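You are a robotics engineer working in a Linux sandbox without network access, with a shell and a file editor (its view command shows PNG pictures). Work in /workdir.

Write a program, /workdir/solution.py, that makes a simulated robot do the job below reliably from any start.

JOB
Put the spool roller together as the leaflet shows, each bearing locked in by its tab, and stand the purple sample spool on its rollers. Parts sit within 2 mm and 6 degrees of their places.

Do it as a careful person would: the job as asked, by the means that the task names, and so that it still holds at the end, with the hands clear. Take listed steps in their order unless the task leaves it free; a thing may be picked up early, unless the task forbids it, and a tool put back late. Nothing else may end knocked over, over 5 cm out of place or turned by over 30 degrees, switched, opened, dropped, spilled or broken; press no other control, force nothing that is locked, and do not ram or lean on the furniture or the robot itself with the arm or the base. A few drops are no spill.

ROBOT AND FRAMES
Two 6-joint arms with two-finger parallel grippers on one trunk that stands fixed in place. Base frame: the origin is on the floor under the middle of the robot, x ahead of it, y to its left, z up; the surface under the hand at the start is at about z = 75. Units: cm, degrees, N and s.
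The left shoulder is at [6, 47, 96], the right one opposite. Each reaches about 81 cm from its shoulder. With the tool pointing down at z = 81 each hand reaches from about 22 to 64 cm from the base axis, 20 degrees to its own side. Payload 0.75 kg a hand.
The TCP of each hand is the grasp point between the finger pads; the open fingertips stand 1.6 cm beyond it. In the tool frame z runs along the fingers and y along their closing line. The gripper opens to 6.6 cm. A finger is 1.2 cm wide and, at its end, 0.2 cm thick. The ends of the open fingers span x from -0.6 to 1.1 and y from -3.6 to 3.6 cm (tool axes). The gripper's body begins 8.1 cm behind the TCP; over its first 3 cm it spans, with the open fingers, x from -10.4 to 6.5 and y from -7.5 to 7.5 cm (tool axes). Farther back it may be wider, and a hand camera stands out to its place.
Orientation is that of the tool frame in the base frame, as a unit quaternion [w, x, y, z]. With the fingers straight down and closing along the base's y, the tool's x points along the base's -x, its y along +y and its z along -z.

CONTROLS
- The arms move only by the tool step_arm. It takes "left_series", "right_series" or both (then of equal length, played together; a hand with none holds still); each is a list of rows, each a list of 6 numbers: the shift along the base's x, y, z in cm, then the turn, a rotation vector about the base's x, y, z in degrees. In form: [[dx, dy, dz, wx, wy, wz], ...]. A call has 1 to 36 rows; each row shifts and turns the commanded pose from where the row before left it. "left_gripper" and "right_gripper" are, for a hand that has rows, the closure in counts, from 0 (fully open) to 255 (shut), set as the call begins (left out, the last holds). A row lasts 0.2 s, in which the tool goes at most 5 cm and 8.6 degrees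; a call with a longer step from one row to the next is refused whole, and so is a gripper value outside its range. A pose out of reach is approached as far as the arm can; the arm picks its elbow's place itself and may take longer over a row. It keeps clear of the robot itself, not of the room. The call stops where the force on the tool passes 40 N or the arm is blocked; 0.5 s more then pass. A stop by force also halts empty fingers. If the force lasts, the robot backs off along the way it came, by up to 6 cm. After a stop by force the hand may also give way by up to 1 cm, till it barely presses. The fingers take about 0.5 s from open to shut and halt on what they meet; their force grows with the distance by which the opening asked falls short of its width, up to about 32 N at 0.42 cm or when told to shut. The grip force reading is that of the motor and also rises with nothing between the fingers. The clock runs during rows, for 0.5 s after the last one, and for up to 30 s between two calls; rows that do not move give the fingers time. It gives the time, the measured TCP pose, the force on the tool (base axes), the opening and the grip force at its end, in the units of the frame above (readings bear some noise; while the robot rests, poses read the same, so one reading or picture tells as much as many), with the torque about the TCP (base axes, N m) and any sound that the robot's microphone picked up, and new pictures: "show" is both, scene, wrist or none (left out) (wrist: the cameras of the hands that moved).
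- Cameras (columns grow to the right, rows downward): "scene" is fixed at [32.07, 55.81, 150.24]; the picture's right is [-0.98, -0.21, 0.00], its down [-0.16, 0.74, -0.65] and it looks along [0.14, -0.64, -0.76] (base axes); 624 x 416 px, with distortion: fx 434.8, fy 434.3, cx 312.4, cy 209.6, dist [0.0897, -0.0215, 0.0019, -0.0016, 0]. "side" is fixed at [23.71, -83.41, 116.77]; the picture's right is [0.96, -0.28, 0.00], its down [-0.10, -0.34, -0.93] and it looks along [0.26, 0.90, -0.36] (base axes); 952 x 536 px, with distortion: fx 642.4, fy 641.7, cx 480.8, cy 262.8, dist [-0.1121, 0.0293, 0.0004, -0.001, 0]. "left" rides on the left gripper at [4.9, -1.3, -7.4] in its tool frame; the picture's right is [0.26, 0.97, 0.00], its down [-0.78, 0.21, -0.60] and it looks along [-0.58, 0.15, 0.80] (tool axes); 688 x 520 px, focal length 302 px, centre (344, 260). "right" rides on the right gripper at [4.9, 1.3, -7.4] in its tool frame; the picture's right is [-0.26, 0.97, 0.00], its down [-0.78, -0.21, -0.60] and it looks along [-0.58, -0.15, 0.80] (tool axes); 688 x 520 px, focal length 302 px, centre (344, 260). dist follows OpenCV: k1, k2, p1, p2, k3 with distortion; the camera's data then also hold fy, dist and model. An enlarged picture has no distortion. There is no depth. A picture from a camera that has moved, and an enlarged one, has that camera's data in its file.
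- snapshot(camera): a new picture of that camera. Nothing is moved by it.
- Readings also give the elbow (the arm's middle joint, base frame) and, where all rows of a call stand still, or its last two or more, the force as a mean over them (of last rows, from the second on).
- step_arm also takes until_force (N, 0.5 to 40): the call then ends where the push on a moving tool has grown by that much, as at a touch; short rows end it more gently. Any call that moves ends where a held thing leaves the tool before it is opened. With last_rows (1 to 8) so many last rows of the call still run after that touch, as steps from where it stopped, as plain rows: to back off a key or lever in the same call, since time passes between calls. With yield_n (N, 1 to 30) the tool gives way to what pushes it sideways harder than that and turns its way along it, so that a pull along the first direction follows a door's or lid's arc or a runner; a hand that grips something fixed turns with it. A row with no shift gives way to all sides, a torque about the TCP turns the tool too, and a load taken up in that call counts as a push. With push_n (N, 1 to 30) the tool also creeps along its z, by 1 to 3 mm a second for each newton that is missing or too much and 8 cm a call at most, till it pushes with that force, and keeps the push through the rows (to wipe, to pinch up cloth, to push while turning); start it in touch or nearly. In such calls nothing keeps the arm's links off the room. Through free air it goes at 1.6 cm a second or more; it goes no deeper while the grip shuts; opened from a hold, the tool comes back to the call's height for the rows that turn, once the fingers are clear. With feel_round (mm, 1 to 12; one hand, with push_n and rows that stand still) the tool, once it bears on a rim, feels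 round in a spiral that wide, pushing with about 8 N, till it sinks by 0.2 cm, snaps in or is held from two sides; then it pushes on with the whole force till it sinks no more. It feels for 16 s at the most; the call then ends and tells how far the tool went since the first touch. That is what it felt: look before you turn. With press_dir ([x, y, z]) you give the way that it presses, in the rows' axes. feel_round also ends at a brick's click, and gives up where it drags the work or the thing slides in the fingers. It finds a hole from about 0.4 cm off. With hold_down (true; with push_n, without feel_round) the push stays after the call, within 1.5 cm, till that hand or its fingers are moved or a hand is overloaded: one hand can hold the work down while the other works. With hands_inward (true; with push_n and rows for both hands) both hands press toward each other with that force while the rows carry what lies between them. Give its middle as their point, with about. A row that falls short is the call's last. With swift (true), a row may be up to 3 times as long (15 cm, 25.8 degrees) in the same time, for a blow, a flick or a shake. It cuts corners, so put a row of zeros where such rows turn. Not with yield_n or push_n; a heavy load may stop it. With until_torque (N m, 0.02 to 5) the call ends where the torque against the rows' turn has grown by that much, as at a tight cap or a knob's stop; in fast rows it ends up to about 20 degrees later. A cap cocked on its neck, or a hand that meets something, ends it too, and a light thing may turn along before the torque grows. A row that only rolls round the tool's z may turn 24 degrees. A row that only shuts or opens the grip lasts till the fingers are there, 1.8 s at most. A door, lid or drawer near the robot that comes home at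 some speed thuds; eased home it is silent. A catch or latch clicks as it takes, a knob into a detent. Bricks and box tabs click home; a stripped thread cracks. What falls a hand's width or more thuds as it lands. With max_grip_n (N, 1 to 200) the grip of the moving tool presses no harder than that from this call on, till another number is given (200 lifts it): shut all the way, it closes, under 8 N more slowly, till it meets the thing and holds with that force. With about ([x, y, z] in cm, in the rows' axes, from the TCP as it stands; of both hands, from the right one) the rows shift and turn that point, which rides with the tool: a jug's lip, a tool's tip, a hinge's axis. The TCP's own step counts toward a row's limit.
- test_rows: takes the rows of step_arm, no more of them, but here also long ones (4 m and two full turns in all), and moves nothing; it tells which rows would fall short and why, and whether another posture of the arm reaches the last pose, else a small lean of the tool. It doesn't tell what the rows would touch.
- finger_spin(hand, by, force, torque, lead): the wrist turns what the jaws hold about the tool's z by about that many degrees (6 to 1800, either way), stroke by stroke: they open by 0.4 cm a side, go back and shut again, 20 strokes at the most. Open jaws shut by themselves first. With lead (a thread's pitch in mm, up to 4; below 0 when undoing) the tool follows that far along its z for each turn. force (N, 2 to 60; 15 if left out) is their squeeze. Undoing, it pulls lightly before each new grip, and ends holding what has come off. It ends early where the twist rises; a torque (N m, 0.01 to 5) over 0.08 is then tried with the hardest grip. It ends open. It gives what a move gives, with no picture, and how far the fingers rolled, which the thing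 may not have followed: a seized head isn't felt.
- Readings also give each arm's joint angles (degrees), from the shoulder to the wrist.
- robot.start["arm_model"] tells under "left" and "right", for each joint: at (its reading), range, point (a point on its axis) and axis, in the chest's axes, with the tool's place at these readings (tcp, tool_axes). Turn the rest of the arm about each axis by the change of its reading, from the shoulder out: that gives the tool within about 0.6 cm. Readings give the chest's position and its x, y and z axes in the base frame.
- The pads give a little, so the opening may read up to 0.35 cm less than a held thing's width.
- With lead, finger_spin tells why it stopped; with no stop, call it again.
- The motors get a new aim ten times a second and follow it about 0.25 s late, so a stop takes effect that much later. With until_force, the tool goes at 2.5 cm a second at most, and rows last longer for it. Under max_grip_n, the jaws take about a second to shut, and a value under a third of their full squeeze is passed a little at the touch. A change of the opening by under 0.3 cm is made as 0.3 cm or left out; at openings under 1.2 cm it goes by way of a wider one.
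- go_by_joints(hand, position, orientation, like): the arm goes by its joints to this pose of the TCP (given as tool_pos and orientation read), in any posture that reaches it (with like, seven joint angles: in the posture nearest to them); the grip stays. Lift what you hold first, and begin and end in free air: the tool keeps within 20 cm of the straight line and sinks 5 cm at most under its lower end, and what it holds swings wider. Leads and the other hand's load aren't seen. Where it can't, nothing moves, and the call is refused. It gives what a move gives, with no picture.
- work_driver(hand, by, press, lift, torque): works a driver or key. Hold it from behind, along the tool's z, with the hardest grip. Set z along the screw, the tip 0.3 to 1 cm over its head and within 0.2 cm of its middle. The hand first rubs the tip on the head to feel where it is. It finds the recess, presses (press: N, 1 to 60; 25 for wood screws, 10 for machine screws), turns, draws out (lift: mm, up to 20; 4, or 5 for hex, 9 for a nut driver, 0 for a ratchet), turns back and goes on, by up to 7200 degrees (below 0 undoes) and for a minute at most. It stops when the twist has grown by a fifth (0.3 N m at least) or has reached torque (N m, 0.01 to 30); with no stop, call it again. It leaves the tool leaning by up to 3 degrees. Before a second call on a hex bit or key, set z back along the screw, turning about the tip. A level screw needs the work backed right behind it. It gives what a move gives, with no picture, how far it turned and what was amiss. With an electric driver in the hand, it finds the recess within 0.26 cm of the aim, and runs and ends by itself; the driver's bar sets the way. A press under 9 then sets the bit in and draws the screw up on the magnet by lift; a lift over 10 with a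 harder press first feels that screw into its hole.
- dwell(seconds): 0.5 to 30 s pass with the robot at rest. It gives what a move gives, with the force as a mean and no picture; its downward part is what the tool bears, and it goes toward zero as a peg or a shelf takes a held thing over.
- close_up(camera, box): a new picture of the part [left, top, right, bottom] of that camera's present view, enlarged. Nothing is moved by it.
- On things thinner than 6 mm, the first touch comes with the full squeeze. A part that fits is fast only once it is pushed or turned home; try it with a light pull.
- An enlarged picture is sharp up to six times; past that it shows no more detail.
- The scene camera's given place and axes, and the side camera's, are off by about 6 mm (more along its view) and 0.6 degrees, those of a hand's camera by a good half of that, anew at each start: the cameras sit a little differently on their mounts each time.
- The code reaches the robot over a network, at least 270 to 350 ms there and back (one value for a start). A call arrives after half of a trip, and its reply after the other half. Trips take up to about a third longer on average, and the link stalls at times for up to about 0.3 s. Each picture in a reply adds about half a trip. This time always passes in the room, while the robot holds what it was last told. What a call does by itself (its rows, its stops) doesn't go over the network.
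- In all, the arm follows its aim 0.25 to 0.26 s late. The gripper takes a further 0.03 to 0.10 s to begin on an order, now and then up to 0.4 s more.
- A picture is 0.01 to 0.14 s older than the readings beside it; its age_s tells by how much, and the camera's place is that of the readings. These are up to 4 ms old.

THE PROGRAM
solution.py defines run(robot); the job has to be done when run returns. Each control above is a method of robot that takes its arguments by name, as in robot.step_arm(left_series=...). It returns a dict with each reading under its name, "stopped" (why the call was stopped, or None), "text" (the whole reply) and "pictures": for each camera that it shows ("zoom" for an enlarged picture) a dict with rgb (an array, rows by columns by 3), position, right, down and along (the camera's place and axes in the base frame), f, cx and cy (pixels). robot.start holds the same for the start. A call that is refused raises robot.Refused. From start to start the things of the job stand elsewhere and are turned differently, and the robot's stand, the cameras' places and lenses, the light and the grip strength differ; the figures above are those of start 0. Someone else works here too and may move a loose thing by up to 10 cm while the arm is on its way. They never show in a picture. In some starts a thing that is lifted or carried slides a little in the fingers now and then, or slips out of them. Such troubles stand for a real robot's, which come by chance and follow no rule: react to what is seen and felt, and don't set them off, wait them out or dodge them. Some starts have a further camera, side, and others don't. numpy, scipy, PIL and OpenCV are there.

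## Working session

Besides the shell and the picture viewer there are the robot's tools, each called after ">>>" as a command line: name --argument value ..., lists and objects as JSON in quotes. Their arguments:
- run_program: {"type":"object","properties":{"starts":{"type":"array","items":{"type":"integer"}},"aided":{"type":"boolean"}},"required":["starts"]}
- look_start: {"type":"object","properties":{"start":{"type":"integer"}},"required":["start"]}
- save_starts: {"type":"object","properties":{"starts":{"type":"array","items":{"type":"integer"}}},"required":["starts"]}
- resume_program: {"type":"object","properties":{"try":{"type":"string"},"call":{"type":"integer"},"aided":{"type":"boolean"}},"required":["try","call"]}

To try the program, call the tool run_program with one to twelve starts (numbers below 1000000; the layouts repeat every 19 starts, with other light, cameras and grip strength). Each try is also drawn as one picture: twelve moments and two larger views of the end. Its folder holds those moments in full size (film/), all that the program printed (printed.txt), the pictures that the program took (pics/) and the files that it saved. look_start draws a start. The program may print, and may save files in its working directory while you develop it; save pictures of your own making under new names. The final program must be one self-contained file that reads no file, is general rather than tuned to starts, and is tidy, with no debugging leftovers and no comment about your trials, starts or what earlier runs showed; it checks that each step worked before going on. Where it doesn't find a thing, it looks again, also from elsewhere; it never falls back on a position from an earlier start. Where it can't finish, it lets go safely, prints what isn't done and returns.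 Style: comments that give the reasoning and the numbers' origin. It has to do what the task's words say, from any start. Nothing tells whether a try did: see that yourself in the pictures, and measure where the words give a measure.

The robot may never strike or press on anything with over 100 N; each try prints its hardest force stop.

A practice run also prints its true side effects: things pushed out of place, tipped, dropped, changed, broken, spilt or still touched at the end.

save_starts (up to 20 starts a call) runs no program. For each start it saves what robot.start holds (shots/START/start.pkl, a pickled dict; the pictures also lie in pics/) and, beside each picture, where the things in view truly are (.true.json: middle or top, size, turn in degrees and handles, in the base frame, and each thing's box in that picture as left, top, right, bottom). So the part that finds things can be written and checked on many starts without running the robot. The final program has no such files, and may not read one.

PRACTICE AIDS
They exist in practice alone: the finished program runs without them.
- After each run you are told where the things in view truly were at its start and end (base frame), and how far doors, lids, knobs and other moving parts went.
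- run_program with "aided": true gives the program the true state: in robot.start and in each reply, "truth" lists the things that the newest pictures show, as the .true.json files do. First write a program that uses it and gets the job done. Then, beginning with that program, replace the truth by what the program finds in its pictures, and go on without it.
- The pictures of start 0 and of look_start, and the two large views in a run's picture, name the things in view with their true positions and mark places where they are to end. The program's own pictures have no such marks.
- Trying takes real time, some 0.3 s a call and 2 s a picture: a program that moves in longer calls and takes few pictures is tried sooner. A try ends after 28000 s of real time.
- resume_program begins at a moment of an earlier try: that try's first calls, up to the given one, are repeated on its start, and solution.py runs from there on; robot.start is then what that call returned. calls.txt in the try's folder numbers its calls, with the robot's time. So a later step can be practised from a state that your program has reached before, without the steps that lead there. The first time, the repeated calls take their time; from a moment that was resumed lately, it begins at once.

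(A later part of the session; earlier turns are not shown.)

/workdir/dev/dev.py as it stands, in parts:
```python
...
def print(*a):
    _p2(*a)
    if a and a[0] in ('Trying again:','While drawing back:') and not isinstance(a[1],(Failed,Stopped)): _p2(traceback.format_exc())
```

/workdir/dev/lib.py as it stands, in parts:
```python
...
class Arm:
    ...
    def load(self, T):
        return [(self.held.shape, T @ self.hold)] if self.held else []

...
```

```bash
cd /workdir/dev; cat src/85_hands.py; sed -n 1,215p src/90_job.py
```

```text
class Hands(Bench):
    """Taking a part, carrying it and letting it go."""

    def loose(self, kind):
        return [thing for thing in self.all(kind) if thing.seat is None]

    def fetch(self, kind, goals):
        """Take a loose part of this kind so that it can be put at one of the goals; gives the arm."""
        for _ in range(6):
            if not self.loose(kind):
                self.survey()
            things = self.loose(kind)
            # One that lies where a part is to go would be in the way of the others.
            things = [thing for thing in things if any(norm(thing.centre - carry(T, kind.shape.centre))
                                                       < 2 * kind.shape.radius for T in goals)] or things
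            plan, spot = best_plan(self, takes(self, things), goals), None
            if plan is None:
                plan, spot = relay_plan(self, things, goals)
            if plan is None:
                self.find_again(things[0])
                raise Failed(f'no grasp suits the {kind.name}')
            plan = self.approach(plan, goals if spot is None else [spot])
            if plan:
                self.take(plan)
                if spot is None:
                    return plan.arm
                self.put_down(plan.arm, [spot])
        raise Failed(f'the {kind.name} does not come to lie handily')

    def approach(self, plan, goals):
        """Hover over the thing and look; gives the plan that suits what is seen there, or None."""
        arm, thing = plan.arm, plan.thing
        for _ in range(3):
            self.travel(arm, self.vantage(arm, back_off(thing.T @ plan.grasp.pose, HOVER), thing.shape, thing.T, 0.75, thing))
            if not self.look_round(arm, thing):
                before = thing.centre
                self.find_again(thing)
                if norm(thing.centre - before) > 0.6:
                    return None
            plan = best_plan(self, takes(self, [thing], [arm]), goals)
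            if plan is None or norm(apart(thing.T @ plan.grasp.pose, arm.tool)[3:]) < 25:
                break
        return plan

    def take(self, plan):
        _, arm, thing, grasp = plan
        T = thing.T @ grasp.pose
        thing.tried.append(T)
        if norm(arm.tool[:3, 3] - back_off(T, HOVER)[:3, 3]) > 2:
            self.travel(arm, back_off(T, HOVER))
        arm.grip(grasp.gap)
        arm.move(back_off(T, 2.2), speed=1.5)
        picture = arm.picture(thing.centre, thing.shape.radius + 0.8)
        if picture.coloured(thing.kind, thing.T, self.blockers(arm, picture, thing), 1.0) < (0.1 if thing.kind.painted else 0.35):
            raise Failed(f'the {thing.kind.name} is no longer there')
        for back in (1.0, 0):
            arm.move(back_off(T, back), speed=0.5, rest=1)
            arm.settle(back_off(T, back))
        if norm(carry(arm.tool, PAD) - carry(T, PAD)) > 0.35:
            raise Failed(f'the fingers do not get round the {thing.kind.name}')
        arm.grip(0)
        if abs(arm.gap + 0.08 - grasp.width) > 0.25:
            arm.grip(grasp.gap)
            raise Failed(f'the fingers shut to the wrong width for the {thing.kind.name}')
        # The pads centre and square the part; what is off along them stays.
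        x, _, z, _, turn, _ = apart(inv(T) @ arm.tool, np.eye(4))
        arm.take_up(thing, grasp, inv(grasp.pose @ pose((0, turn, 0), (x, 0, z))))
        arm.move(shifted(arm.tool, 2.5 * UP), speed=0.6, learn=0.6)

    def see_hold(self, arm):
        """Measure how the part sits in the fingers; gives False if it has slid."""
        kind, shape = arm.held.kind, arm.held.shape
        picture = arm.picture(carry(arm.tool @ arm.hold, shape.centre), shape.radius + 0.8)
        T0, pads = arm.tool @ arm.hold, arm.tool @ pose(at=PAD)
        others = arm.fingers() + self.bodies()
        # The camera looks along a tab and can't tell its turn or distance; those are known from when it was taken.
        play = np.array([2, 6, 2]) * (0.02 if kind is TAB else 1)

        def fit_from(turns, shifts):
            starts = [pads @ pose((0, turn, 0), (x, 0, z)) @ inv(pads) @ T0 for turn in turns for x, z in shifts]
            return picture.best_fit(kind, starts, [spread([0.2, 0.04, 0.2, *play], T0, pads)], others)

        fit = fit_from([0], [(0, 0)] + [(-0.15, 0), (0.15, 0)] * (kind is TAB))
        if kind is not TAB and not picture.shows(kind, fit[0], fit[2] + 0.04, others, 0):
            slid = fit_from((0, -9, 9, -18, 18, -30, 30), ((0, 0), (-0.4, 0), (0.4, 0), (0, 0.5)))
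            if picture.merit(kind, slid, others) > picture.merit(kind, fit, others) + 0.1:
                fit = slid
        T, info, share = fit
        if share < (0.45 if kind is TAB else 0.6) or picture.coloured(kind, T, others, 1.0) < 0.3 * (not kind.painted):
            raise Failed(f'the {kind.name} does not show between the fingers')
        if kind is TAB:
            sight = np.r_[unit(pads[:3, 3] - picture.camera[:3, 3]), 0, 0, 0]
            info = blurred(info, np.outer(sight, sight) + spread([0.03] * 6))
        fused, misfit = fuse(T0, spread([0.08, 0.04, 0.08, *play * (1, 0.5, 1)], T0, pads), T, info)
        arm.hold = inv(arm.tool) @ (fused if misfit < 4 or kind is TAB else T)
        step = apart(arm.tool @ arm.hold, T0)
        return norm(step[:3]) < 0.5 and norm(step[3:]) < 8

    def bring(self, arm, goals, height):
        """Carry the held part to that height over the handiest of the goals; gives its index."""
        for _ in range(3):
            _, i, turn = best_stance(arm, arm.held.kind, goals, arm.grasp._replace(pose=inv(arm.hold)), self.bodies(), 1.4 * BARRED)
            if i is None:
                raise Failed(f'the {arm.held.kind.name} sits badly in the fingers')
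            arm.hold = arm.hold @ inv(turn)
            self.travel(arm, shifted(goals[i], height * UP) @ inv(arm.hold))
            if self.see_hold(arm):
                return i
        raise Failed(f'the {arm.held.kind.name} keeps sliding')

    def let_go(self, arm):
        """Ease off, open as far as there is room, and draw back: the hand strays by up to 4 mm as it starts."""
        thing, arm.sag = arm.held, arm.empty_sag.copy()
        arm.press(np.zeros(3))
        T, others = arm.tool, self.bodies()
        gaps = [arm.grasp.gap + more for more in (0, 0.6, 1.2) if arm.grasp.gap + more <= OPEN]
        arm.grip(max(gaps, key=lambda gap: 0.1 * gap + min(0.3, clearance(arm.fingers(T, gap), others))))
        arm.put_off()
        if thing.kind is BEARING:
            # Straight up, so that a finger that brushes it does not draw it off its cradle.
            arm.move(shifted(T, 2 * UP), speed=0.5, rest=0)
        arm.move(back_off(T, HOVER), speed=1.2)
        arm.grip(OPEN)

    def lower(self, arm, T):
        """Set the held part down, with the tool at T."""
        thing = arm.held
        arm.move(shifted(T, 0.7 * UP), speed=1)
        arm.settle(shifted(T, 0.7 * UP))
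        arm.glide(shifted(T, -0.25 * UP))
        self.let_go(arm)
        if not self.look(arm, thing, 1.2):
            self.find_again(thing)

    def put_down(self, arm, spots):
        self.lower(arm, spots[self.bring(arm, spots, 2.5)] @ inv(arm.hold))

    def put_aside(self, arm):
        """Lay the held part at a free spot: in a way in which it rests, or else just as it hangs."""
        spots = free_spots(self, arm.held)
        try:
            return self.put_down(arm, spots)
        except Failed:
            if not arm.held:
                raise
        others = self.bodies()
        for spot, R in itertools.product(spots, [arm.tool[:3, :3]] + [rot(yaw * UP) @ DOWN for yaw in range(0, 360, 45)]):
            low = min(carry(U, shape.skin)[:, 2].min() for shape, U in arm.fingers(pose(R)) + arm.load(pose(R)))
            middle, floor = carry(spot, arm.held.shape.centre), carry(spot, arm.held.shape.skin)[:, 2].min()
            T = pose(R, np.r_[(middle - carry(pose(R) @ arm.hold, arm.held.shape.centre))[:2], floor - low])
            if arm.room(T) > 0 and clearance(arm.body(shifted(T, 0.5 * UP), arm.grasp.gap), others, 0.4) >= 0.4:
                self.travel(arm, shifted(T, 2.5 * UP))
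                return self.lower(arm, T)
        raise Failed(f'there is no room to lay the {arm.held.kind.name} down')


RIMS = {FRAME: 0.9, ROLLER: 2.9, BEARING: 0.5, TAB: 2.2, GUIDE: 0.9, SPOOL: 0.44}
DITHER = [(0, 0)] * 3 + [*polygon(0, 0.07, 4), (0, 0), *polygon(0, 0.12, 6), (0, 0), *polygon(0, 0.18, 6)]
PUSH_WAY = rot((-48, 0, 0)) @ -UP
# A bearing is short for its width: pushed at its middle it tips over, and then binds like a drawer.
# So it is pushed low, and in rounds, as it comes free when the push lets up: (height, righting, force).
PUSH_ROUNDS = ((-0.3, 3, 1), (-0.45, 3, 2), (0, 0, 2), (-0.3, 0, 4))
STAND_BY = (4.5, 2.8)
PUSHES = [grasp_pose(np.array([0, 0.45, -0.11]), m * np.cross(X, PUSH_WAY), PUSH_WAY, 0) for m in (1, -1)]


class Pusher:
    """One hand's shut fingertips before a bearing. Places are where the bearing's middle would be if it touched them."""

    def __init__(self, arm, place, base):
        self.arm, self.axis = arm, base @ place.T @ pose(at=-CRADLE_Y * Y)
        self.stance = min(PUSHES, key=lambda P: strain(arm, self.axis @ P))
        self.out, self.trim, self.spot = place.out, np.zeros(3), np.zeros(3)
        self.proud = -(inv(place.T) @ place.thing.seat)[:3, 1] * (1, 0, 1)

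    def choose_spot(self, height, righting):
        """Push at that height, and toward the side of a canted bearing that stands proud; cradle and rails set the limits."""
        self.spot = np.clip(height * UP + righting * self.proud, (-0.2, 0, -0.45), (0.2, 0, 0.5))

    def tool(self, out, up=0.0):
        return self.axis @ pose(at=self.spot + self.trim + (0, out, up)) @ self.stance

    @property
    def tip(self):
        return (inv(self.axis) @ self.arm.tool @ inv(self.stance))[:3, 3]


def push(pushers, step, force):
    """Move both tips in by step, and press with force besides; gives their mean distance from the frames' middles."""
    play({p.arm: p.arm.pressing(p.tool(p.tip[1] - step), -force * p.axis[:3, 1]) for p in pushers})
    for p in pushers:
        p.trim -= (p.tip - p.spot) * (0.6, 0, 0.5)
    return np.mean([p.tip[1] for p in pushers])


class Job(Hands):
    """Building the spool roller."""

    def __init__(self, robot):
        super().__init__(robot)
        self.foot = Place(BASE, np.eye(4), [])
        self.groups = leaflet(self.foot)

    @property
    def base(self):
        return self.foot.thing

    def built(self):
        return [thing for thing in self.things if thing.seat is not None]

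    def set_base(self, T):
        for thing in self.built():
            thing.T = T @ thing.seat

    def place_base(self):
        if self.missing([BASE]):
            self.survey()
        base, = self.all(BASE)
        (x, y), (u, v) = (tray[:2, 3] for tray in self.trays)
        middle = (max(min(x, u) - 3.4, 34), (y + v) / 2 - np.clip((y + v) / 2, -1.5, 1.5), TABLE)
        goals = [pose((0, 0, turn), middle) for turn in ((0, 180) if middle[0] < 42 else (0,))]

        def handy():
            return any(norm(step[:3]) < 3 and abs(step[5]) < 15 for step in (apart(goal, base.T) for goal in goals))

        if self.holder() or not handy():
            self.put_down(self.holder() or self.fetch(BASE, goals), goals)
        if not handy():
            raise Failed('the base does not stand where both arms can work at it')
        self.foot.thing, base.seat = base, np.eye(4)

    def holder(self):
        return next((arm for arm in self.arms if arm.held), None)

    def facing(self, thing):
        """The arm on a built-in part's side of the base, which can look into the housings there."""
        return self.left if thing.centre[1] > self.base.centre[1] else self.right

    def see_assembly(self, arm, anchors, reach=1.2, turns=(0, -4, 4)):
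        """Find what is built so far, and then the anchors alone; gives whether both show."""
        built = self.built()
        whole = joined(FRAME if len(built) > 1 else BASE, [(t.shape, t.seat) for t in built])
        part = joined(anchors[0].kind, [(place.thing.shape, place.thing.seat) for place in anchors])
        picture = arm.picture(carry(self.base.T, part.shape.centre), part.shape.radius + reach)
        guesses = [about(self.base.centre, (0, 0, turn)) @ level(self.base.T, TABLE) for turn in turns]
        T, _, share = picture.match(whole, guesses, reach, self.blockers(arm, picture, *built), 2)
        if share < 0.6:
            return False
        self.set_base(T)
        # The base lies flat, but a frame sways in its slot.
        start, sway = (level(T, T[2, 3]), 0.2) if part.name == 'base' else (T, 2)
        T, info, share = picture.best_fit(part, [start], [spread([0.2, 0.2, 0.2, sway, sway, 2])],
                                          self.blockers(arm, picture, *(place.thing for place in anchors)))
        if share < 0.6:
            return False
        self.set_base(fuse(level(T, TABLE), spread([1, 1, 0.08, 1, 1, 5]), T, info)[0])
        return True

    def locate(self, arm, anchors):
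        """See the assembly from where the arm is, or from beside that if the load is in the way."""
        here, things = arm.tool, [place.thing for place in anchors]
        T = self.vantage(arm, here, Group([(t.shape, t.seat) for t in things]), self.base.T, 0.4, *things)
        if norm(T[:3, 3] - here[:3, 3]) > 1:
            self.travel(arm, T, alone=False)
        if self.see_assembly(arm, anchors):
            return
        for turn, arm in itertools.product((10, 170, 80, -70), sorted(self.arms, key=lambda arm: bool(arm.held))):
            if self.view(arm, self.base.centre, arm.sight(self.base.centre, turn, 20), 36):
                if self.see_assembly(arm, [self.foot], 12, range(0, 360, 8)):
                    raise Failed('the base has been moved')
        raise Failed('the base is not to be found')

    def tool_for(self, arm, place, *by, motion=np.eye(4)):
        """The tool's pose that has the held part so far from its place, in the place's axes."""
        return self.base.T @ place.T @ pose(at=by) @ motion @ inv(arm.hold)

    def offset(self, arm, place):
        return (inv(self.base.T @ place.T) @ arm.tool @ arm.hold)[:3, 3]

    def line_up(self, arm, place):
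        """See where the place is now, and hover over it."""
        self.locate(arm, place.anchors)
        T = self.tool_for(arm, place, 0, 0, RIMS[place.kind] + 2)
        if norm(T[:3, 3] - arm.tool[:3, 3]) > 1:
            self.travel(arm, T)

    def aim_anew(self, arm, place):
        arm.move(self.tool_for(arm, place, 0, 0, RIMS[place.kind] + 2), speed=1)
        if not self.see_hold(arm):
            raise Failed(f'the {place.kind.name} has slid')
        self.line_up(arm, place)

    def lean_on(self, arm, place, T, force):
        """Go to the tool pose T, and push on from there with a force in the place's axes."""
        play({arm: arm.pressing(T, (self.base.T @ place.T)[:3, :3] @ force, 5)})

    def peck(self, arm, place):
        """Lower the part on its place till it sinks past the rim."""
        rim, trim, doubt = RIMS[place.kind], np.zeros(2), 0
        for dither in DITHER:
            if doubt >= 4:
                self.aim_anew(arm, place)
                doubt = 0
            x, y = dither - trim
            arm.move(self.tool_for(arm, place, x, y, rim + 0.8), speed=1, rest=1)
            arm.glide(self.tool_for(arm, place, x, y, rim + 0.1))
            miss = self.offset(arm, place)[:2] - dither
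            if norm(miss) > 0.6:
                raise Failed(f'the {place.kind.name} is held off its place')
            trim += 0.6 * miss
            if norm(miss) > 0.15:
                continue
            arm.glide(self.tool_for(arm, place, x, y, rim - 0.55))
            if self.offset(arm, place)[2] > rim - 0.28:
                arm.press(-5 * UP)
            sunk = rim - self.offset(arm, place)[2]
            if sunk > 0.28:
                return self.seat(arm, place)
            # A part that has sunk with one end only may have turned in the fingers.
            doubt += 4 if sunk > 0.15 else 1
        raise Failed(f'the {place.kind.name} does not go in')

    def tilt_in(self, arm, place):
        """One flange goes in first and is laid against its frame; that leaves room for the other."""
        def tool(side, up, tilt, y):
            return self.tool_for(arm, place, 0, y * side, up, motion=about((0, -3 * side, 0), (tilt * side, 0, 0)))

        side = min((1, -1), key=lambda side: strain(arm, tool(side, 2.1, 12, 0)))
        arm.move(tool(side, 3.3, 12, 0.15))
        arm.settle(tool(side, 3.3, 12, 0.15), carry(arm.hold, (0, -3 * side, -1.3)))
        for step in ((2.1, 12, 0.15), (2.05, 12, -0.2), (1.9, 0, -0.15), (1.0, 0, -0.05)):
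            arm.glide(tool(side, *step))
        if self.offset(arm, place)[2] > 2.3:
            raise Failed('the roller does not go in')
        self.seat(arm, place)

    def cradle(self, arm, place):
        """Set the bearing on its cradle, as far in as the rails let the fingers.

        It goes in just above the cradle and then straight down: dragged, it would turn in the fingers.
        """
        tips = np.vstack([finger_sections(side)[0] for side in (-1, 1)])
        inmost = CRADLE_Y + carry(inv(arm.hold), tips)[:, 1].min()
        wanted = np.array([0, np.clip(RAILS_Y + 0.13 - inmost, 0.02, 0.1)])
        arm.move(self.tool_for(arm, place, 0, 0.6, 2.2), rest=1)
        arm.move(self.tool_for(arm, place, 0, 0.5, 0.8), speed=0.8)
        x, y = wanted
        for slack in (0.07, 0.09, 0.11, 0.13, 0.15):
            arm.glide(self.tool_for(arm, place, x, y, 0.45))
            arm.settle(self.tool_for(arm, place, x, y, 0.45))
            self.lean_on(arm, place, self.tool_for(arm, place, x, y, 0), -0.5 * UP)
            *miss, z = self.offset(arm, place) - (*wanted, 0)
            if z > 0.1:
                self.lean_on(arm, place, self.tool_for(arm, place, x, y, 0), -1.2 * UP)
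                *miss, z = self.offset(arm, place) - (*wanted, 0)
            if abs(miss[0]) < 0.3 and -0.2 < miss[1] < slack and z < 2 * slack:
                return
            x, y = np.clip((x, y) - 0.5 * np.array(miss), wanted - 0.2, wanted + 0.2)
        raise Failed('the bearing does not lie in its cradle')

    def corner_in(self, arm, place):
        """One corner of the blade dips in first and finds the frame's face and its post; then the other follows.

        The channel is only 0.5 mm wider and 0.6 mm thicker than the blade, less than the joints scatter.
        """
        def tool(side, x, y, dip, tilt, swing=0.0):
            """The first corner so far toward its post, out and under the rim; the other one raised and swung out."""
            turn = np.array([0, tilt, -swing]) * side
            return self.tool_for(arm, place, x * side, y, RIMS[TAB] - dip, motion=about((1.5 * side, 0, 0), turn))

        def corner():
```

```bash
cd /workdir/dev; sed -n 216,460p src/90_job.py; cat build.sh dev.py full.py quiet.py dbg.py
```

```text
            tab = inv(self.base.T @ place.T) @ arm.tool @ arm.hold
            return carry(tab, (1.5 * side, 0, 0)) * (side, 1, 1) - (1.5, 0, RIMS[TAB])

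        side = min((1, -1), key=lambda side: strain(arm, tool(side, 0, 0, 0, 18)))
        # How far the tab hangs out of the fingers shows by a touch on top of the frame.
        arm.move(tool(side, -0.4, -TAB_Y, -0.9, 18), speed=1.5)
        arm.settle(tool(side, -0.4, -TAB_Y, -0.9, 18))
        arm.glide(tool(side, -0.4, -TAB_Y, 0.35, 18))
        arm.hold = inv(arm.tool) @ shifted(arm.tool @ arm.hold, -np.clip(corner()[2], -0.2, 0.6) * UP)
        arm.glide(tool(side, -0.4, -TAB_Y, -0.6, 18), tool(side, -0.75, 0.45, -0.6, 18), speed=0.6)
        arm.settle(tool(side, -0.75, 0.45, -0.6, 18), carry(arm.hold, (1.5 * side, 0, 0)))
        arm.glide(tool(side, -0.75, 0.45, 0.55, 18), speed=0.35)
        # The frame sways in its slot, by up to 4 mm at the top, before it stops the blade.
        face = 0.3
        for _ in range(5):
            self.lean_on(arm, place, tool(side, -0.75, face - 0.18, 0.55, 18), -0.4 * Y)
            before, face = face, corner()[1]
            if face > before - 0.08:
                break
        if not -0.75 < face < 0.35 or corner()[2] > -0.25:
            raise Failed('the tab does not find the face of the frame')
        # 1 N holds the blade to its post; twice that would push the base along.
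        hug = np.array([0.9 * side, -0.4, 0])
        self.lean_on(arm, place, tool(side, -0.15, face, 0.55, 18), hug)
        # The second corner clears its post from a tilt of 10 degrees on, if swung from 1 degree in to 2 out.
        for swing in (0.7, 3, -1.5, 5):
            for x, dip, tilt in ((-0.08, 0.42, 10), (-0.03, 0.42, 5), (-0.03, 0.85, 3.5)):
                self.lean_on(arm, place, tool(side, x, face, dip, tilt, swing), hug)
            if corner()[2] < -0.42:
                break
        else:
            raise Failed('the tab does not go in')
        self.lean_on(arm, place, tool(side, 0, face + 0.05, 1.1, 0, swing / 2), -UP)
        if corner()[2] > -0.75:
            # It stands on the bearing, 5 mm under the rim: lift it, and go down along the rails' lips instead.
            for dip, down in ((0.3, 0), (1.1, 1)):
                self.lean_on(arm, place, tool(side, 0, face + 0.3, dip, 0), (0, 0.6, -down))
        self.seat(arm, place)
        if corner()[1] > face + 0.5:
            raise Failed('the tab is not between its rails')

    def seat(self, arm, place):
        """Go down to the seat in steps too short to build up much force, and rock the part if it binds."""
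        x, y, top = self.offset(arm, place)
        for z in np.linspace(top, -0.2, 1 + math.ceil(abs(top + 0.2) / 0.8))[1:]:
            arm.glide(self.tool_for(arm, place, x, y, z), speed=0.35)
            if self.offset(arm, place)[2] > z + 0.45:
                break
        for x, y in ((0, 0), (1, 0), (-1, 0), (0, 1), (0, -1), (0, 0)):
            if self.offset(arm, place)[2] < 0.15:
                return
            arm.press(self.base.T[:3, :3] @ (1.5 * x, 1.5 * y, -6))
        if self.offset(arm, place)[2] > (0.4 if place.kind is TAB else 0.25):
            raise Failed(f'the {place.kind.name} does not go down')

    def build_in(self, group):
        """Put one more part of this group at its place."""
        free, kind = [place for place in group if not place.thing], group[0].kind
        goals = [self.base.T @ place.T for place in free]
        arm = self.holder() or self.fetch(kind, goals)
        place, thing = free[self.bring(arm, goals, RIMS[kind] + 2)], arm.held
        self.line_up(arm, place)
        {ROLLER: self.tilt_in, BEARING: self.cradle, TAB: self.corner_in}.get(kind, self.peck)(arm, place)
        self.let_go(arm)
        place.thing, thing.seat = thing, place.T
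        self.inspect(arm, place)

    def sits(self, arm, place):
        """Whether a picture shows the part at its place, or None if it shows too little of it.

        A bearing may be anywhere along its cradle, and canted. The spool has play between the
        rollers' flanges, but leans only where it stands on one of them.
        """
        thing, kind, T0 = place.thing, place.kind, self.base.T @ place.T
        picture = arm.picture(thing.centre, thing.shape.radius + 1.1)
        others = self.blockers(arm, picture, thing)
        starts, play, cant = [np.eye(4)], 0.08, 2
        if kind is BEARING:
            ways = [(y, 0, 0) for y in np.arange(BEARING_Y, 1.9, 0.27)] + [(0.5, *turn) for turn in polygon(0, 13, 8)]
            starts, play, cant = [pose((x, 0, z), (y - CRADLE_Y) * Y) for y, x, z in ways], 2, 20
        elif kind is SPOOL:
            starts, play, cant = [pose(at=y * Y) for y in (-0.2, 0, 0.2)], 0.15, 0.6
        fit = picture.best_fit(kind, [T0 @ T for T in starts], [spread([0.05, 0.1, 0.05, 3, 3, 3], T0)], others)
        if kind is BEARING and not picture.shows(kind, fit[0], fit[2], others, 0):
            slumped = [T0 @ pose((x, 0, z)) for x in (-20, 10, 25, 40) for z in (-25, 0, 25)]
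            fit = max(fit, picture.match(kind, slumped, 0.8, others), key=lambda fit: picture.merit(kind, fit, others))
        T, misfit = fuse(T0, spread([0.08, play, 0.08, cant, cant, cant], T0), *fit[:2])
        if misfit > 4 or not picture.shows(kind, fit[0], fit[2], others, 0.3):
            return None if picture.in_view(kind.shape, fit[0], others) < 0.36 else False
        if kind is BEARING:
            thing.seat = inv(self.base.T) @ T
            self.set_base(self.base.T)
        return True

    def inspect(self, arm, place):
        """Check that a part sits at its place, from other sides too if need be; else note where it is."""
        thing, doubts = place.thing, 0
        for turn in (None, -40, 10, -80):
            if turn is None:
                view, hiding = View(arm.tool @ arm.mount), arm.fingers() + self.bodies(thing)
                if norm(view.camera[:3, 3] - thing.centre) > 30 or view.in_view(thing.shape, thing.T, hiding) < 0.25:
                    continue
            else:
                arm = self.facing(thing)
                if not self.view(arm, thing.centre, arm.sight(thing.centre, turn, 38), 14 + 2 * thing.shape.radius):
                    continue
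            self.locate(arm, place.anchors)
            verdict = self.sits(arm, place)
            if verdict:
                return
            doubts += verdict is False
        if doubts:
            place.thing, thing.seat = None, None
            if not self.look(arm, thing, 1.5):
                self.find_again(thing)
            raise Failed(f'the {thing.kind.name} does not sit right')

    def stand_by(self, pushers):
        """Bring each hand before the bearing on its side; the nearer one first, as it is in the other's way."""
        for p in sorted(pushers, key=lambda p: norm((p.arm.tool[:3, 3] - self.base.centre)[:2])):
            self.travel(p.arm, p.tool(*STAND_BY), alone=False)

    def push_home(self, pair):
        """Push two facing bearings in with both hands at once, so that the base stays where it is."""
        pair, pushers = sorted(pair, key=lambda place: -place.thing.centre[1]), []
        self.stand_by([Pusher(arm, place, self.base.T) for arm, place in zip(self.arms, pair)])
        for arm, place in zip(self.arms, pair):
            self.inspect(arm, place)
            pushers.append(Pusher(arm, place, self.base.T))
        self.stand_by(pushers)
        for p in pushers:
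            p.choose_spot(*PUSH_ROUNDS[0][:2])
            p.arm.move(p.tool(p.out + 1.6, 1.0), gap=0, rest=3)
            p.arm.move(p.tool(p.out + 0.6), speed=1)
            p.arm.settle(p.tool(p.out + 0.6))
        for height, righting, force in PUSH_ROUNDS:
            least, idle = math.inf, 0
            for p in pushers:
                p.choose_spot(height, righting)
            while idle < 2:
                out = push(pushers, 0.3 if 1.2 < least < math.inf else 0.14, force if idle else 0.3)
                least, idle = min(least, out), idle + 1 if out > least - 0.04 else 0
            push(pushers, -0.3, 0)
            if least < BEARING_Y - 0.03:
                break
        for p in pushers:
            p.arm.glide(p.tool(max(1.5, p.tip[1] + 0.5), 0.4), speed=0.5)
            p.arm.move(p.tool(*STAND_BY))
            p.arm.grip(OPEN)
        # The push squeezes the frames too, which may shift the other pair.
        self.inspect_bearings()
        if not all(place.home for place in pair):
            raise Failed('a bearing does not go home')

    def inspect_bearings(self):
        for place in itertools.chain(*self.groups):
            if place.kind is BEARING and place.thing:
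                self.inspect(self.facing(place.thing), place)

    def get_ready(self):
        for arm in self.arms:
            arm.take_aim()
        for arm in self.arms:
            self.park(arm)
        self.calibrate()
        self.survey()

    def next_step(self):
        """The first thing in the leaflet's order that is not done, as a function, or None."""
        if not self.trays:
            return self.get_ready
        if not self.base:
            return self.place_base
        for group in self.groups:
            if not all(place.thing for place in group):
                return functools.partial(self.build_in, group)
            if not all(place.home for place in group):
                return functools.partial(self.push_home, group)
        return None

    def recover(self, failures):
        """Draw back from where a step failed, and see to a part that is lost or won't go in."""
        for arm in self.arms:
            thing, T = arm.held, arm.tool
            if thing and arm.gap < arm.grasp.width / 2:
                arm.put_off()
                thing.T = thing.kind.settled(thing.T, self.floor(thing.centre, thing.kind))
                arm.move(shifted(T, 3 * UP), speed=1)
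                self.find_again(thing)
            elif T[2, 3] < TABLE + 9 or clearance(arm.body(T, arm.gap), self.bodies()) < 1:
                arm.move(shifted(T, 3 * UP) if thing else back_off(T, 4), speed=1)
        if self.holder() and failures % 3 == 0:
            kind = self.holder().held.kind
            self.put_aside(self.holder())
            if kind is TAB and failures:
                # A bearing that has crept out would bar the tab's way.
                self.inspect_bearings()

    def work(self):
        """Do step after step; one that fails is taken up again from what is seen then."""
        in_a_row = 0
        for _ in range(30):
            try:
                if in_a_row:
                    self.recover(in_a_row)
                while step := self.next_step():
                    step()
                    in_a_row = 0
                return
            except Exception as trouble:
                print('Trying again:', trouble)
                in_a_row += 1
                if in_a_row > 9:
                    return

    def leave(self):
        """Lay down what a hand still holds, and take both hands out of the way."""
        for _ in range(3):
            try:
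                if self.next_step():
                    self.recover(0)
                for arm in sorted(self.arms, key=lambda arm: abs(arm.tool[1, 3])):
                    self.park(arm)
                return
            except Exception as trouble:
                print('While drawing back:', trouble)

    def undone(self):
        places = [self.foot, *itertools.chain(*self.groups)]
        return collections.Counter(place.kind.name for place in places if not (place.thing and place.home))


def run(robot):
    job = Job(robot)
    job.work()
    job.leave()
    if job.undone():
        print('Not in place:', ', '.join(f'{count} x {name}' for name, count in job.undone().items()))
    else:
        print('The spool roller is put together, and the spool stands on its rollers.')
#!/bin/sh
# usage: build.sh [dev tail files]
cd /workdir/dev; cat src/*.py > lib.py; cat lib.py "$@" > ../solution.py
# ---- dev helpers
import traceback,os,sys
class Proxy:
    def __init__(s,robot): s.r=robot; s.start=robot.start; s.Refused=robot.Refused; s.n=0; s.t=0; s.pics=0
    def __getattr__(s,k):
        f=getattr(s.r,k)
        def g(**a):
            s.n+=1; r=f(**a); s.t=r.get('t',s.t); s.pics+=k in('snapshot','close_up')
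            snd=[l for l in r.get('text','').split('\n') if any(w in l.lower() for w in ('click','sound','hear','thud','snap'))]
            if snd and k=='step_arm': print('   SOUND',s.n,snd)
            if r.get('stopped'): print('   STOPPED',s.n,r['stopped'])
            return r
        return g
KINDS={k.name:k for k in PARTS}
NP=[0]; LAST={}; JOB=[]
def keep(name,pic,items=(),others=(),raw=False):
    NP[0]+=1; n=f'p{NP[0]:03d}_{name}'
    cv2.imwrite(n+'.jpg',draw(pic,items,others),[1,85])
    if raw: cv2.imwrite(n+'.png',pic.rgb[:,:,::-1]); pickle.dump(dict(f=pic.f,cx=pic.centre[0],cy=pic.centre[1],camera=pic.camera,fingers=[T for _,T in pic.fingers],T=[T for _,T in items]),open(n+'.pkl','wb'))
    return n
def places(b): return [b.foot]+[p for g in b.groups for p in g]
def checkpoint(b,name=''):
    ix=lambda t: b.things.index(t) if t in b.things else None
    pickle.dump(dict(n=b.robot.n,arms=[dict(errors=a.errors,aim=a.aim,sag=a.sag,esag=a.empty_sag,drawn=a.drawn_mount,held=ix(a.held),hold=a.hold,grasp=a.grasp and tuple(a.grasp),q=a.q,gap=a.gap) for a in b.arms],
        things=[(t.kind.name,t.T,t.seat) for t in b.things],trays=b.trays,places=[ix(p.thing) for p in places(b)]),open(f'cp_{b.robot.n}.pkl','wb'))
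    print('== CP',b.robot.n,name,'t %.0f cpu %.0f pics %d'%(b.robot.t,time.process_time(),b.robot.pics))
def restore(cls,robot,path):
    d=pickle.load(open(path,'rb')); robot.n=d['n']
    pics={a:dict(right=(1,0,0),down=(0,1,0),along=(0,0,1),position=(0,0,0)) for a in('left','right')}
    st=dict(robot.start,pictures=pics)
    for a,s in zip(('left','right'),d['arms']):
        for k,v in (('_orientation',(0,0,1,0)),('_tool_pos',(35,0,100)),('_finger_gap',s.get('gap',OPEN)),('_contact_force',(0,0,0))): st.setdefault(a+k,v)
    robot.start=st; b=cls(robot)
    b.things=[Thing(KINDS[k],T) for k,T,c in d['things']]; b.trays=d['trays']
    b.walls.append((CLUTTER, pose(at=(max(tray[0, 3] for tray in b.trays), 0, 0))))
    for t,x in zip(b.things,d['things']): t.seat=x[2]
    for p,i in zip(places(b),d.get('places',[])):
        if i is not None:
            p.thing=b.things[i]
    for a,s in zip(b.arms,d['arms']):
        a.drawn_mount=s['drawn']; a.set_errors(s['errors']); a.aim=s['aim']; a.sag=s['sag']; a.empty_sag=s.get('esag',s['sag']); a.hold=s['hold']; a.held=None if s['held'] is None else b.things[s['held']]; a.q=s['q']
        a.grasp=s.get('grasp') and Grasp(*s['grasp'])
    return b
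def wrap(cls,name,after=None,before=None):
    f=getattr(cls,name)
    def g(self,*a,**k):
        if before: before(self,*a,**k)
        try: r=f(self,*a,**k)
        except Failed:
            if after and name in('see_hold','inspect'): after(self,'FAIL',*a,**k)
            raise
        if after: after(self,r,*a,**k)
        return r
    setattr(cls,name,g)
def _bf(pic,r,kind,starts,cov,others):
    if len(starts)==28: LAST['alt']=(round(r[2],2),round(pic.merit(kind,r,others),2)); return
    LAST['alt']=''; LAST.update(prev=LAST.get('share',0),pic=pic,kind=kind,shape=kind.shape,T=r[0],share=r[2],others=others,start=starts[-1])
wrap(Picture,'best_fit',_bf)
def last(name,raw=False):
    L=LAST; return 'sp %.2f sh %.2f vw %.2f col %.2f '%(L['pic'].spill(L['kind'],L['T'],L['others']),L['share'],L['pic'].in_view(L['shape'],L['T'],L['others']),L['pic'].coloured(L['kind'],L['T'],L['others']))+keep(name,L['pic'],[(L['shape'],L['T'])],L['others'],raw)
lean=lambda T: round(angle(T[:3,2],-UP))
wrap(Bench,'recognise',lambda b,r,arm,kind,*a: print('  recognise',arm.name,kind.name,'YES' if r else 'no',carry(LAST['T'],kind.shape.centre),last('rec_'+kind.name+('_y' if r else '_n'))))
wrap(Bench,'scan',lambda b,r,arm,target,*a: print('  scan',arm.name,target,'t %.0f cpu %.0f'%(b.robot.t,time.process_time()),[k.name for k in b.missing()]))
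wrap(Calibration,'solve',lambda c,r: print('  cal',c.views[-1][0].name,c.views[-1][2],'mis %.1f max %.1f'%(r[-1],r.max())))
wrap(Bench,'view',lambda b,r,arm,target,way,d: r or print('  no view',arm.name,target,way,d))
wrap(Bench,'look',lambda b,r,arm,thing,reach,picture=None: (picture is None) and print('  look',thing.kind.name,r,thing.centre,apart(thing.T,LAST['was']),last('look_'+thing.kind.name)),lambda b,arm,thing,*a: LAST.update(was=thing.T))
wrap(Bench,'find_again',None,lambda b,t: print('  FIND AGAIN',t.kind.name,t.centre))
wrap(Hands,'take',lambda b,r,p: print('  took gap %.2f'%p.arm.gap,'miss',apart(inv(p.arm.hold),p.grasp.pose)),lambda b,p: print(' take',b.robot.n,p.arm.name,p.thing.kind.name,'cost %.1f w %.2f gap %.2f lean'%(p.cost,p.grasp.width,p.grasp.gap),lean(p.thing.T@p.grasp.pose),p.thing.centre))
wrap(Hands,'see_hold',lambda b,r,arm: print('  hold',b.robot.n,r,apart(arm.hold,LAST['hold']),'raw',apart(inv(arm.tool)@LAST['T'],LAST['hold']),'lean',lean(arm.tool),LAST['alt'],last('hold')),lambda b,arm: LAST.update(hold=arm.hold))
wrap(Hands,'put_down',None,lambda b,arm,spots: print(' put_down',b.robot.n,arm.held.kind.name,spots[0][:3,3]))
wrap(Job,'see_assembly',lambda b,r,arm,*a: print('  assembly',b.robot.n,arm.name,bool(r),apart(b.base.T,LAST['base']),'z %.2f'%b.base.T[2,3],'whole %.2f'%LAST['prev'],last('asm')),lambda b,*a: LAST.update(base=b.base.T))
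def _full(b,arm,place): return apart(inv(b.base.T@place.T)@arm.tool@arm.hold,np.eye(4))
CUR={}
wrap(Job,'seat',None,lambda b,*a: print('  seat',b.robot.n))
for _n in ('peck','tilt_in','cradle','corner_in'): wrap(Job,_n,lambda b,*a: CUR.clear(),(lambda n: lambda b,arm,place: (CUR.update(b=b,place=place),print(' ',n,b.robot.n)))(_n))
def _after(tag): return lambda arm,*a,**k: CUR and arm.held and print('    ',tag,arm.robot.n,_full(CUR['b'],arm,CUR['place']),'F',np.round(arm.force,1))
wrap(Arm,'glide',_after('glide')); wrap(Arm,'press',_after('press')); wrap(Job,'lean_on',lambda b,r,arm,*a: _after('lean ')(arm))
wrap(Job,'recover',None,lambda b,n: (CUR.clear(),print('  recover',b.robot.n,[(round(a.gap,2),apart(inv(LAST['G'])@a.tool,np.eye(4))) for a in b.arms if a is LAST.get('taker')])))
wrap(Hands,'take',None,lambda b,p: LAST.update(G=p.thing.T@p.grasp.pose,taker=p.arm))
def _col(pic,r,kind,T,others=(),unseen=0.0):
    if unseen and sys._getframe(2).f_code.co_name=='take': print('  last look %.2f'%r,keep('lastlook',pic,[(kind.shape,T)],others))
wrap(Picture,'coloured',_col)
wrap(Job,'sits',lambda b,r,arm,place: print('  sits',b.robot.n,arm.name,place.kind.name,r,apart(inv(b.base.T@place.T)@LAST['T'],np.eye(4)),'out %.2f'%place.out if place.kind is BEARING else '',last('sits')))
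_push=push
def push(ps,step,force):
    r=_push(ps,step,force); print('     push',step,force,'-> %.2f'%r,*[p.tip for p in ps],*[np.round(p.arm.force,1) for p in ps]); return r
wrap(Job,'next_step',lambda b,r: checkpoint(b,r and (r.__name__ if not hasattr(r,'func') else r.func.__name__+' '+r.args[0][0].kind.name)))
def finish(b,f):
    try: f()
    except BaseException: print(traceback.format_exc())
    NF[0]=-99; b.leave(); print('undone',dict(b.undone()))
    print('END t %.0f cpu %.0f calls %d pics %d'%(b.robot.t,time.process_time(),b.robot.n,b.robot.pics),'built',len(b.built()))
NF=[0]
def _abort(b,n):
    NF[0]+=1
    if NF[0]>0 and (NF[0]>9 or n>6 or b.robot.t>2600): raise KeyboardInterrupt('dev abort')
wrap(Job,'recover',None,_abort)
_p2=print
def print(*a):
    _p2(*a)
    if a and a[0] in ('Trying again:','While drawing back:') and not isinstance(a[1],(Failed,Stopped)): _p2(traceback.format_exc())
def run(robot):
    b=Job(Proxy(robot))
    finish(b,b.work)
_log=open('log.txt','a',buffering=1)
_print=print
def print(*a): _print(*a,file=_log)
import pickle, time
np.set_printoptions(precision=2, suppress=True, linewidth=170)
def draw(pic,items,others=(),im=None,col=(0,255,0)):
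    if im is None: im=np.uint8((pic.rgb[:,:,::-1]/255.)**.75*255).copy()
    for shape,T in items:
        P,u,n=pic.outline(shape,T,others)
        for p,m in zip(u-0.5,n):
            t=np.array([m[1],-m[0]])*1.2
            cv2.line(im,tuple(np.int32((p-t)*16)),tuple(np.int32((p+t)*16)),col,1,cv2.LINE_AA,4)
    return im
```

```bash
cd /workdir/runs; ls | tail -15; cat ../dev/fn.sh; cat ../dev/ld.py; cat ../dev/e21.py; ls 028_start102 | grep -v '^p[0-9]' | grep -v '^cp_' | head -20
```

```text
025_start99
026_start93
027_start91
028_start100
028_start101
028_start102
028_start103
028_start104
028_start105
028_start106
028_start107
028_start108
028_start109
028_start110
028_start111
sh_ () 
{ 
    awk -v a="== CP $2 " -v b="== CP $3 " 'index($0,b)==1{exit} index($0,a)==1{f=1} f' $1/log.txt | sed 's/  */ /g; s/\[ /[/g' | cut -c1-175
}
import sys,json,glob; sys.path.insert(0,'/workdir/dev')
exec(open('/workdir/dev/lib.py').read()); exec(open('/workdir/dev/dbg.py').read())
_src=open('/workdir/dev/dev.py').read(); exec(_src[:_src.index('def wrap')])
START=pickle.load(open('/workdir/shots/0/start.pkl','rb'))
class R: start=START; n=0; Refused=KeyError
def load(run,cp): return restore(Job,R(),f'/workdir/runs/{run}/cp_{cp}.pkl')
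def pic(arm,run,n,gap=None):
    p,=glob.glob(f'/workdir/runs/{run}/pics/{n}_*.json'); raw=json.load(open(p)); raw['rgb']=cv2.imread(p[:-4]+'png')[:,:,::-1].copy()
    arm.q=arm.solve(camera_pose(raw)@inv(arm.drawn_mount))
    if gap: arm.gap=gap
    return Picture(raw,arm.tool@arm.mount,arm.fingers()+arm.load(arm.tool))
def picno(run,n):
    k=sum(1 for l in open(f'/workdir/runs/{run}/calls.txt') if l.split()[0].isdigit() and int(l.split()[0])<=n and l.split()[-1] in('close_up','snapshot'))
    return sorted((f.split('/')[-1].split('_')[0] for f in glob.glob(f'/workdir/runs/{run}/pics/*.json') if '/000_' not in f),key=int)[k-1]
def pick(robot,cands):
    t=robot.start['t']; best=None
    for run,n in cands:
        for l in open(f'/workdir/runs/{run}/calls.txt'):
            w=l.split()
            if w and w[0]==str(n):
                d=abs(float(w[1])-t)
                if best is None or d<best[0]: best=(d,run,n)
    print('picked',best,t); return f'/workdir/runs/{best[1]}/cp_{best[2]}.pkl'
WATCH={}
_play=play
def play(orders,gap=None):
    _play(orders,gap)
    if WATCH:
        arm,place,b=WATCH['arm'],WATCH['place'],WATCH['b']
        T=b.base.T@place.T
        pic=arm.picture(T[:3,3],2.6)
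        items=[(place.anchors[0].thing.shape,place.anchors[0].thing.T)]+([(BEARING.shape,arm.tool@arm.hold)] if arm.held else [])
        print('   watch',b.robot.n,'gap %.2f'%arm.gap,apart(inv(T)@arm.tool@arm.hold,np.eye(4)),keep('watch',pic,items,pic.fingers))
wrap(Job,'cradle',None,lambda b,arm,place: WATCH.update(b=b,arm=arm,place=place))
wrap(Hands,'let_go',lambda *a: WATCH.clear())
def run(robot):
    b=restore(Job,Proxy(robot),pick(robot,[('025_start93',307),('025_start91',335)]))
    try: b.next_step()()
    except Failed as e: print('FAILED',e)
def _no(self,thing): raise Failed('find_again skipped')
Bench.find_again=_no
calls.txt
film
film.png
log.txt
pics
printed.txt
solution.py
```

```bash
cd /workdir/runs; . ../dev/fn.sh; grep -n -B8 -A4 "held back" 028_start102/log.txt 028_start104/log.txt | cut -c1-230
```

```text
028_start102/log.txt-159-  sits 316 right roller True [-0.01  0.01 -0.05  0.2   0.    0.21]  sp 0.00 sh 0.89 vw 0.78 col 0.91 p065_sits
028_start102/log.txt-160-== CP 316 build_in roller t 707 cpu 79 pics 113
028_start102/log.txt-161-  look roller True [56.93 19.28 76.7 ] [ 0.07 -0.02  0.   -0.07 -0.01  0.01] sp 0.05 sh 0.92 vw 1.00 col 0.99 p066_look_roller
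028_start102/log.txt-162- take 320 left roller cost 4.1 w 1.80 gap 2.70 lean 12 [56.93 19.28 76.7 ]
028_start102/log.txt-163-  last look 0.98 p067_lastlook
028_start102/log.txt-164-  took gap 1.67 miss [-0.   -0.11 -0.02 -0.27  0.   -0.  ]
028_start102/log.txt-165-  hold 330 True [-0.08 -0.    0.    0.07 -0.35  0.37] raw [-0.11  0.01  0.05  0.1  -0.36  0.37] lean 27  sp 0.31 sh 0.87 vw 0.82 col 0.70 p068_hold
028_start102/log.txt-166-  assembly 332 left True [ 0.04 -0.19  0.03 -0.43  0.02 -0.18] z 75.00 whole 0.86 sp 0.05 sh 0.94 vw 0.57 col 0.99 p069_asm
028_start102/log.txt:167:Trying again: the left arm is held back
028_start102/log.txt-168-  recover 334 [(1.67, array([-21.99,  -9.01,  -1.52, -21.89,  -0.3 ,   9.79]))]
028_start102/log.txt-169-== CP 335 build_in roller t 752 cpu 83 pics 118
028_start102/log.txt-170-  hold 337 True [-0.01  0.    0.02  0.01  0.01 -0.  ] raw [-0.03  0.01  0.06  0.04  0.   -0.01] lean 27  sp 0.31 sh 0.91 vw 0.82 col 0.73 p070_hold
028_start102/log.txt-171-  assembly 339 left True [-0.03  0.02  0.   -0.06  0.03 -0.03] z 75.00 whole 0.85 sp 0.05 sh 0.94 vw 0.52 col 0.99 p071_asm
--
028_start102/log.txt-354-     lean  690 [-0.04 -0.26  1.71 -0.14 -3.19  0.68] F [-5.   5.3  1.3]
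028_start102/log.txt-355-     lean  691 [ 0.04 -0.16  1.14 -0.04  0.03  0.23] F [-7.1  4.8  0.6]
028_start102/log.txt-356-  seat 691
028_start102/log.txt-357-     glide 692 [-0.05 -0.1   0.59 -0.04  0.39  0.28] F [-2.9  2.8  1.7]
028_start102/log.txt-358-     glide 693 [ 0.04 -0.16  0.14 -0.15  0.07 -0.08] F [-1.  -0.4  1.5]
028_start102/log.txt-359-  assembly 698 left True [-0.03 -0.02 -0.    0.11 -0.01 -0.12] z 75.00 whole 0.86 sp 0.08 sh 0.92 vw 0.66 col 0.95 p134_asm
028_start102/log.txt-360-  sits 699 left tab True [ 0.04 -0.01 -0.03 -1.32 -0.21 -0.14]  sp 0.00 sh 0.96 vw 0.73 col 0.98 p135_sits
028_start102/log.txt-361-== CP 699 build_in tab t 1481 cpu 127 pics 191
028_start102/log.txt:362:Trying again: the right arm is held back
028_start102/log.txt-363-  recover 703 [(6.59, array([ -2.46,  16.9 , -28.5 , -24.39, -22.74,  92.96]))]
028_start102/log.txt-364-== CP 703 build_in tab t 1501 cpu 128 pics 191
028_start102/log.txt-365-  look tab True [ 53.77 -30.44  76.25] [ 0.49  0.09 -0.17 -0.55  2.1  -0.77] sp 0.00 sh 0.95 vw 0.96 col 1.00 p136_look_tab
028_start102/log.txt-366- take 706 right tab cost 7.5 w 1.20 gap 2.20 lean 24 [ 53.77 -30.44  76.25]
--
028_start104/log.txt-242-     push 0.14 0.3 -> 0.08 [ 0.1   0.01 -0.53] [-0.03  0.14 -0.55] [ 1.5  0.2 -2.3] [-0.1 -1.9 -1.6]
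028_start104/log.txt-243-     push 0.14 2 -> 0.07 [ 0.14  0.04 -0.55] [-0.1   0.09 -0.34] [1.8 4.4 0.4] [ 0.7 -4.1 -0.7]
028_start104/log.txt-244-     push -0.3 0 -> 0.29 [-0.26  0.2  -0.12] [ 0.17  0.37 -0.36] [ 2.6 -2.5 -2.7] [ 3.1  2.8 -2.9]
028_start104/log.txt-245-  assembly 424 left True [ 0.07 -0.24  0.01  0.31 -0.17 -0.01] z 75.02 whole 0.75 sp 0.16 sh 0.91 vw 0.82 col 0.94 p082_asm
028_start104/log.txt-246-  sits 425 left bearing True [-0.01 -1.28 -0.01 -0.4   0.   -0.01] out 0.17 sp 0.81 sh 0.93 vw 0.60 col 1.00 p083_sits
028_start104/log.txt-247-  assembly 426 right True [-0.07  0.21 -0.01 -0.42  0.13  0.34] z 75.01 whole 0.81 sp 0.05 sh 0.91 vw 0.80 col 0.91 p084_asm
028_start104/log.txt-248-  sits 427 right bearing True [ 0.02 -1.3  -0.02 -0.1  -0.   -0.06] out 0.16 sp 0.85 sh 0.91 vw 0.63 col 1.00 p085_sits
028_start104/log.txt-249-== CP 427 build_in bearing t 880 cpu 95 pics 124
028_start104/log.txt:250:Trying again: the left arm is held back
028_start104/log.txt-251-  recover 431 [(6.6, array([-25.26,   0.42, -16.25, -21.12,  19.37, -89.95]))]
028_start104/log.txt-252-== CP 432 build_in bearing t 899 cpu 97 pics 124
028_start104/log.txt-253-  look bearing True [28.2  18.29 76.48] [ 0.07 -0.05 -0.01  0.    0.   -0.05] sp 0.00 sh 0.82 vw 0.87 col 0.93 p086_look_bearing
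028_start104/log.txt-254- take 435 left bearing cost 4.3 w 2.20 gap 3.10 lean 25 [28.2  18.29 76.48]
--
028_start104/log.txt-460-     glide 790 [ 0.02  0.08  0.01  0.09 -0.14 -0.58] F [ 0.  -0.5  6.2]
028_start104/log.txt-461-  assembly 795 left True [ 0.03  0.02  0.   -0.05 -0.06 -0.16] z 75.00 whole 0.87 sp 0.07 sh 0.93 vw 0.52 col 1.00 p142_asm
028_start104/log.txt-462-  sits 796 left tab True [ 0.    0.04 -0.01  1.1  -0.64 -0.33]  sp 0.00 sh 0.87 vw 0.62 col 0.95 p143_sits
028_start104/log.txt-463-== CP 796 build_in guide t 1640 cpu 149 pics 190
028_start104/log.txt-464-  look guide True [33.71 33.07 77.7 ] [ 0.02 -0.07  0.   -0.02  0.03 -0.43] sp 0.01 sh 0.81 vw 0.85 col 0.98 p144_look_guide
028_start104/log.txt-465- take 799 left guide cost 1.4 w 1.00 gap 1.90 lean 0 [33.71 33.07 77.7 ]
028_start104/log.txt-466-  last look 0.97 p145_lastlook
028_start104/log.txt-467-  took gap 0.97 miss [ 0.    0.04 -0.    0.14  0.    0.  ]
028_start104/log.txt:468:Trying again: the left arm is held back
028_start104/log.txt-469-  recover 814 [(0.97, array([ 34.07,   1.82,  -2.27,  -1.95,   2.8 , 173.16]))]
028_start104/log.txt-470-== CP 815 build_in guide t 1682 cpu 150 pics 193
028_start104/log.txt-471-  hold 817 True [ 0.11  0.01  0.09 -0.34 -0.54  0.73] raw [ 0.09  0.01  0.13 -0.35 -0.56  0.74] lean 1  sp 0.11 sh 0.92 vw 0.79 col 0.86 p146_hold
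028_start104/log.txt-472-  assembly 819 left True [-0.03  0.01 -0.01 -0.22 -0.09 -0.02] z 74.99 whole 0.80 sp 0.53 sh 0.76 vw 0.42 col 1.00 p147_asm
```

```bash
cd /workdir/runs; for a in "028_start104 426 433" "028_start104 808 816" "028_start102 698 704" "028_start102 330 336"; do set -- $a; echo $1; awk -v a=$2 -v b=$3 '$1>=a && $1<=b' $1/calls.txt; done; cat 028_start104/printed.txt | head -20; python3 -c "
import pickle
s=pickle.load(open('/workdir/shots/0/start.pkl','rb'))
for j in s['arm_model']['left']['joints'] if 'joints' in s['arm_model']['left'] else s['arm_model']['left']: print(j)
"
```

```text
028_start104
426 882.3 s close_up
427 883.6 s close_up
428 890.8 s step_arm
429 894.7 s step_arm
430 895.7 s step_arm
431 898.7 s step_arm
432 906.1 s step_arm
433 906.5 s close_up
028_start104
808 1662.6 s step_arm
809 1664.5 s step_arm
810 1667.2 s step_arm
811 1675.4 s step_arm
812 1678.5 s step_arm
813 1679.6 s go_by_joints
814 1682.0 s step_arm
815 1683.9 s step_arm
816 1684.2 s close_up
028_start102
698 1481.7 s close_up
699 1483.0 s close_up
700 1490.2 s step_arm
701 1498.2 s step_arm
702 1499.7 s step_arm
703 1500.8 s go_by_joints
704 1503.8 s step_arm
028_start102
330 743.2 s close_up
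331 745.4 s step_arm
332 745.8 s close_up
333 748.6 s step_arm
334 749.7 s go_by_joints
335 752.2 s step_arm
336 754.1 s step_arm
at
range
point
axis
slides
tcp
tool_axes
```

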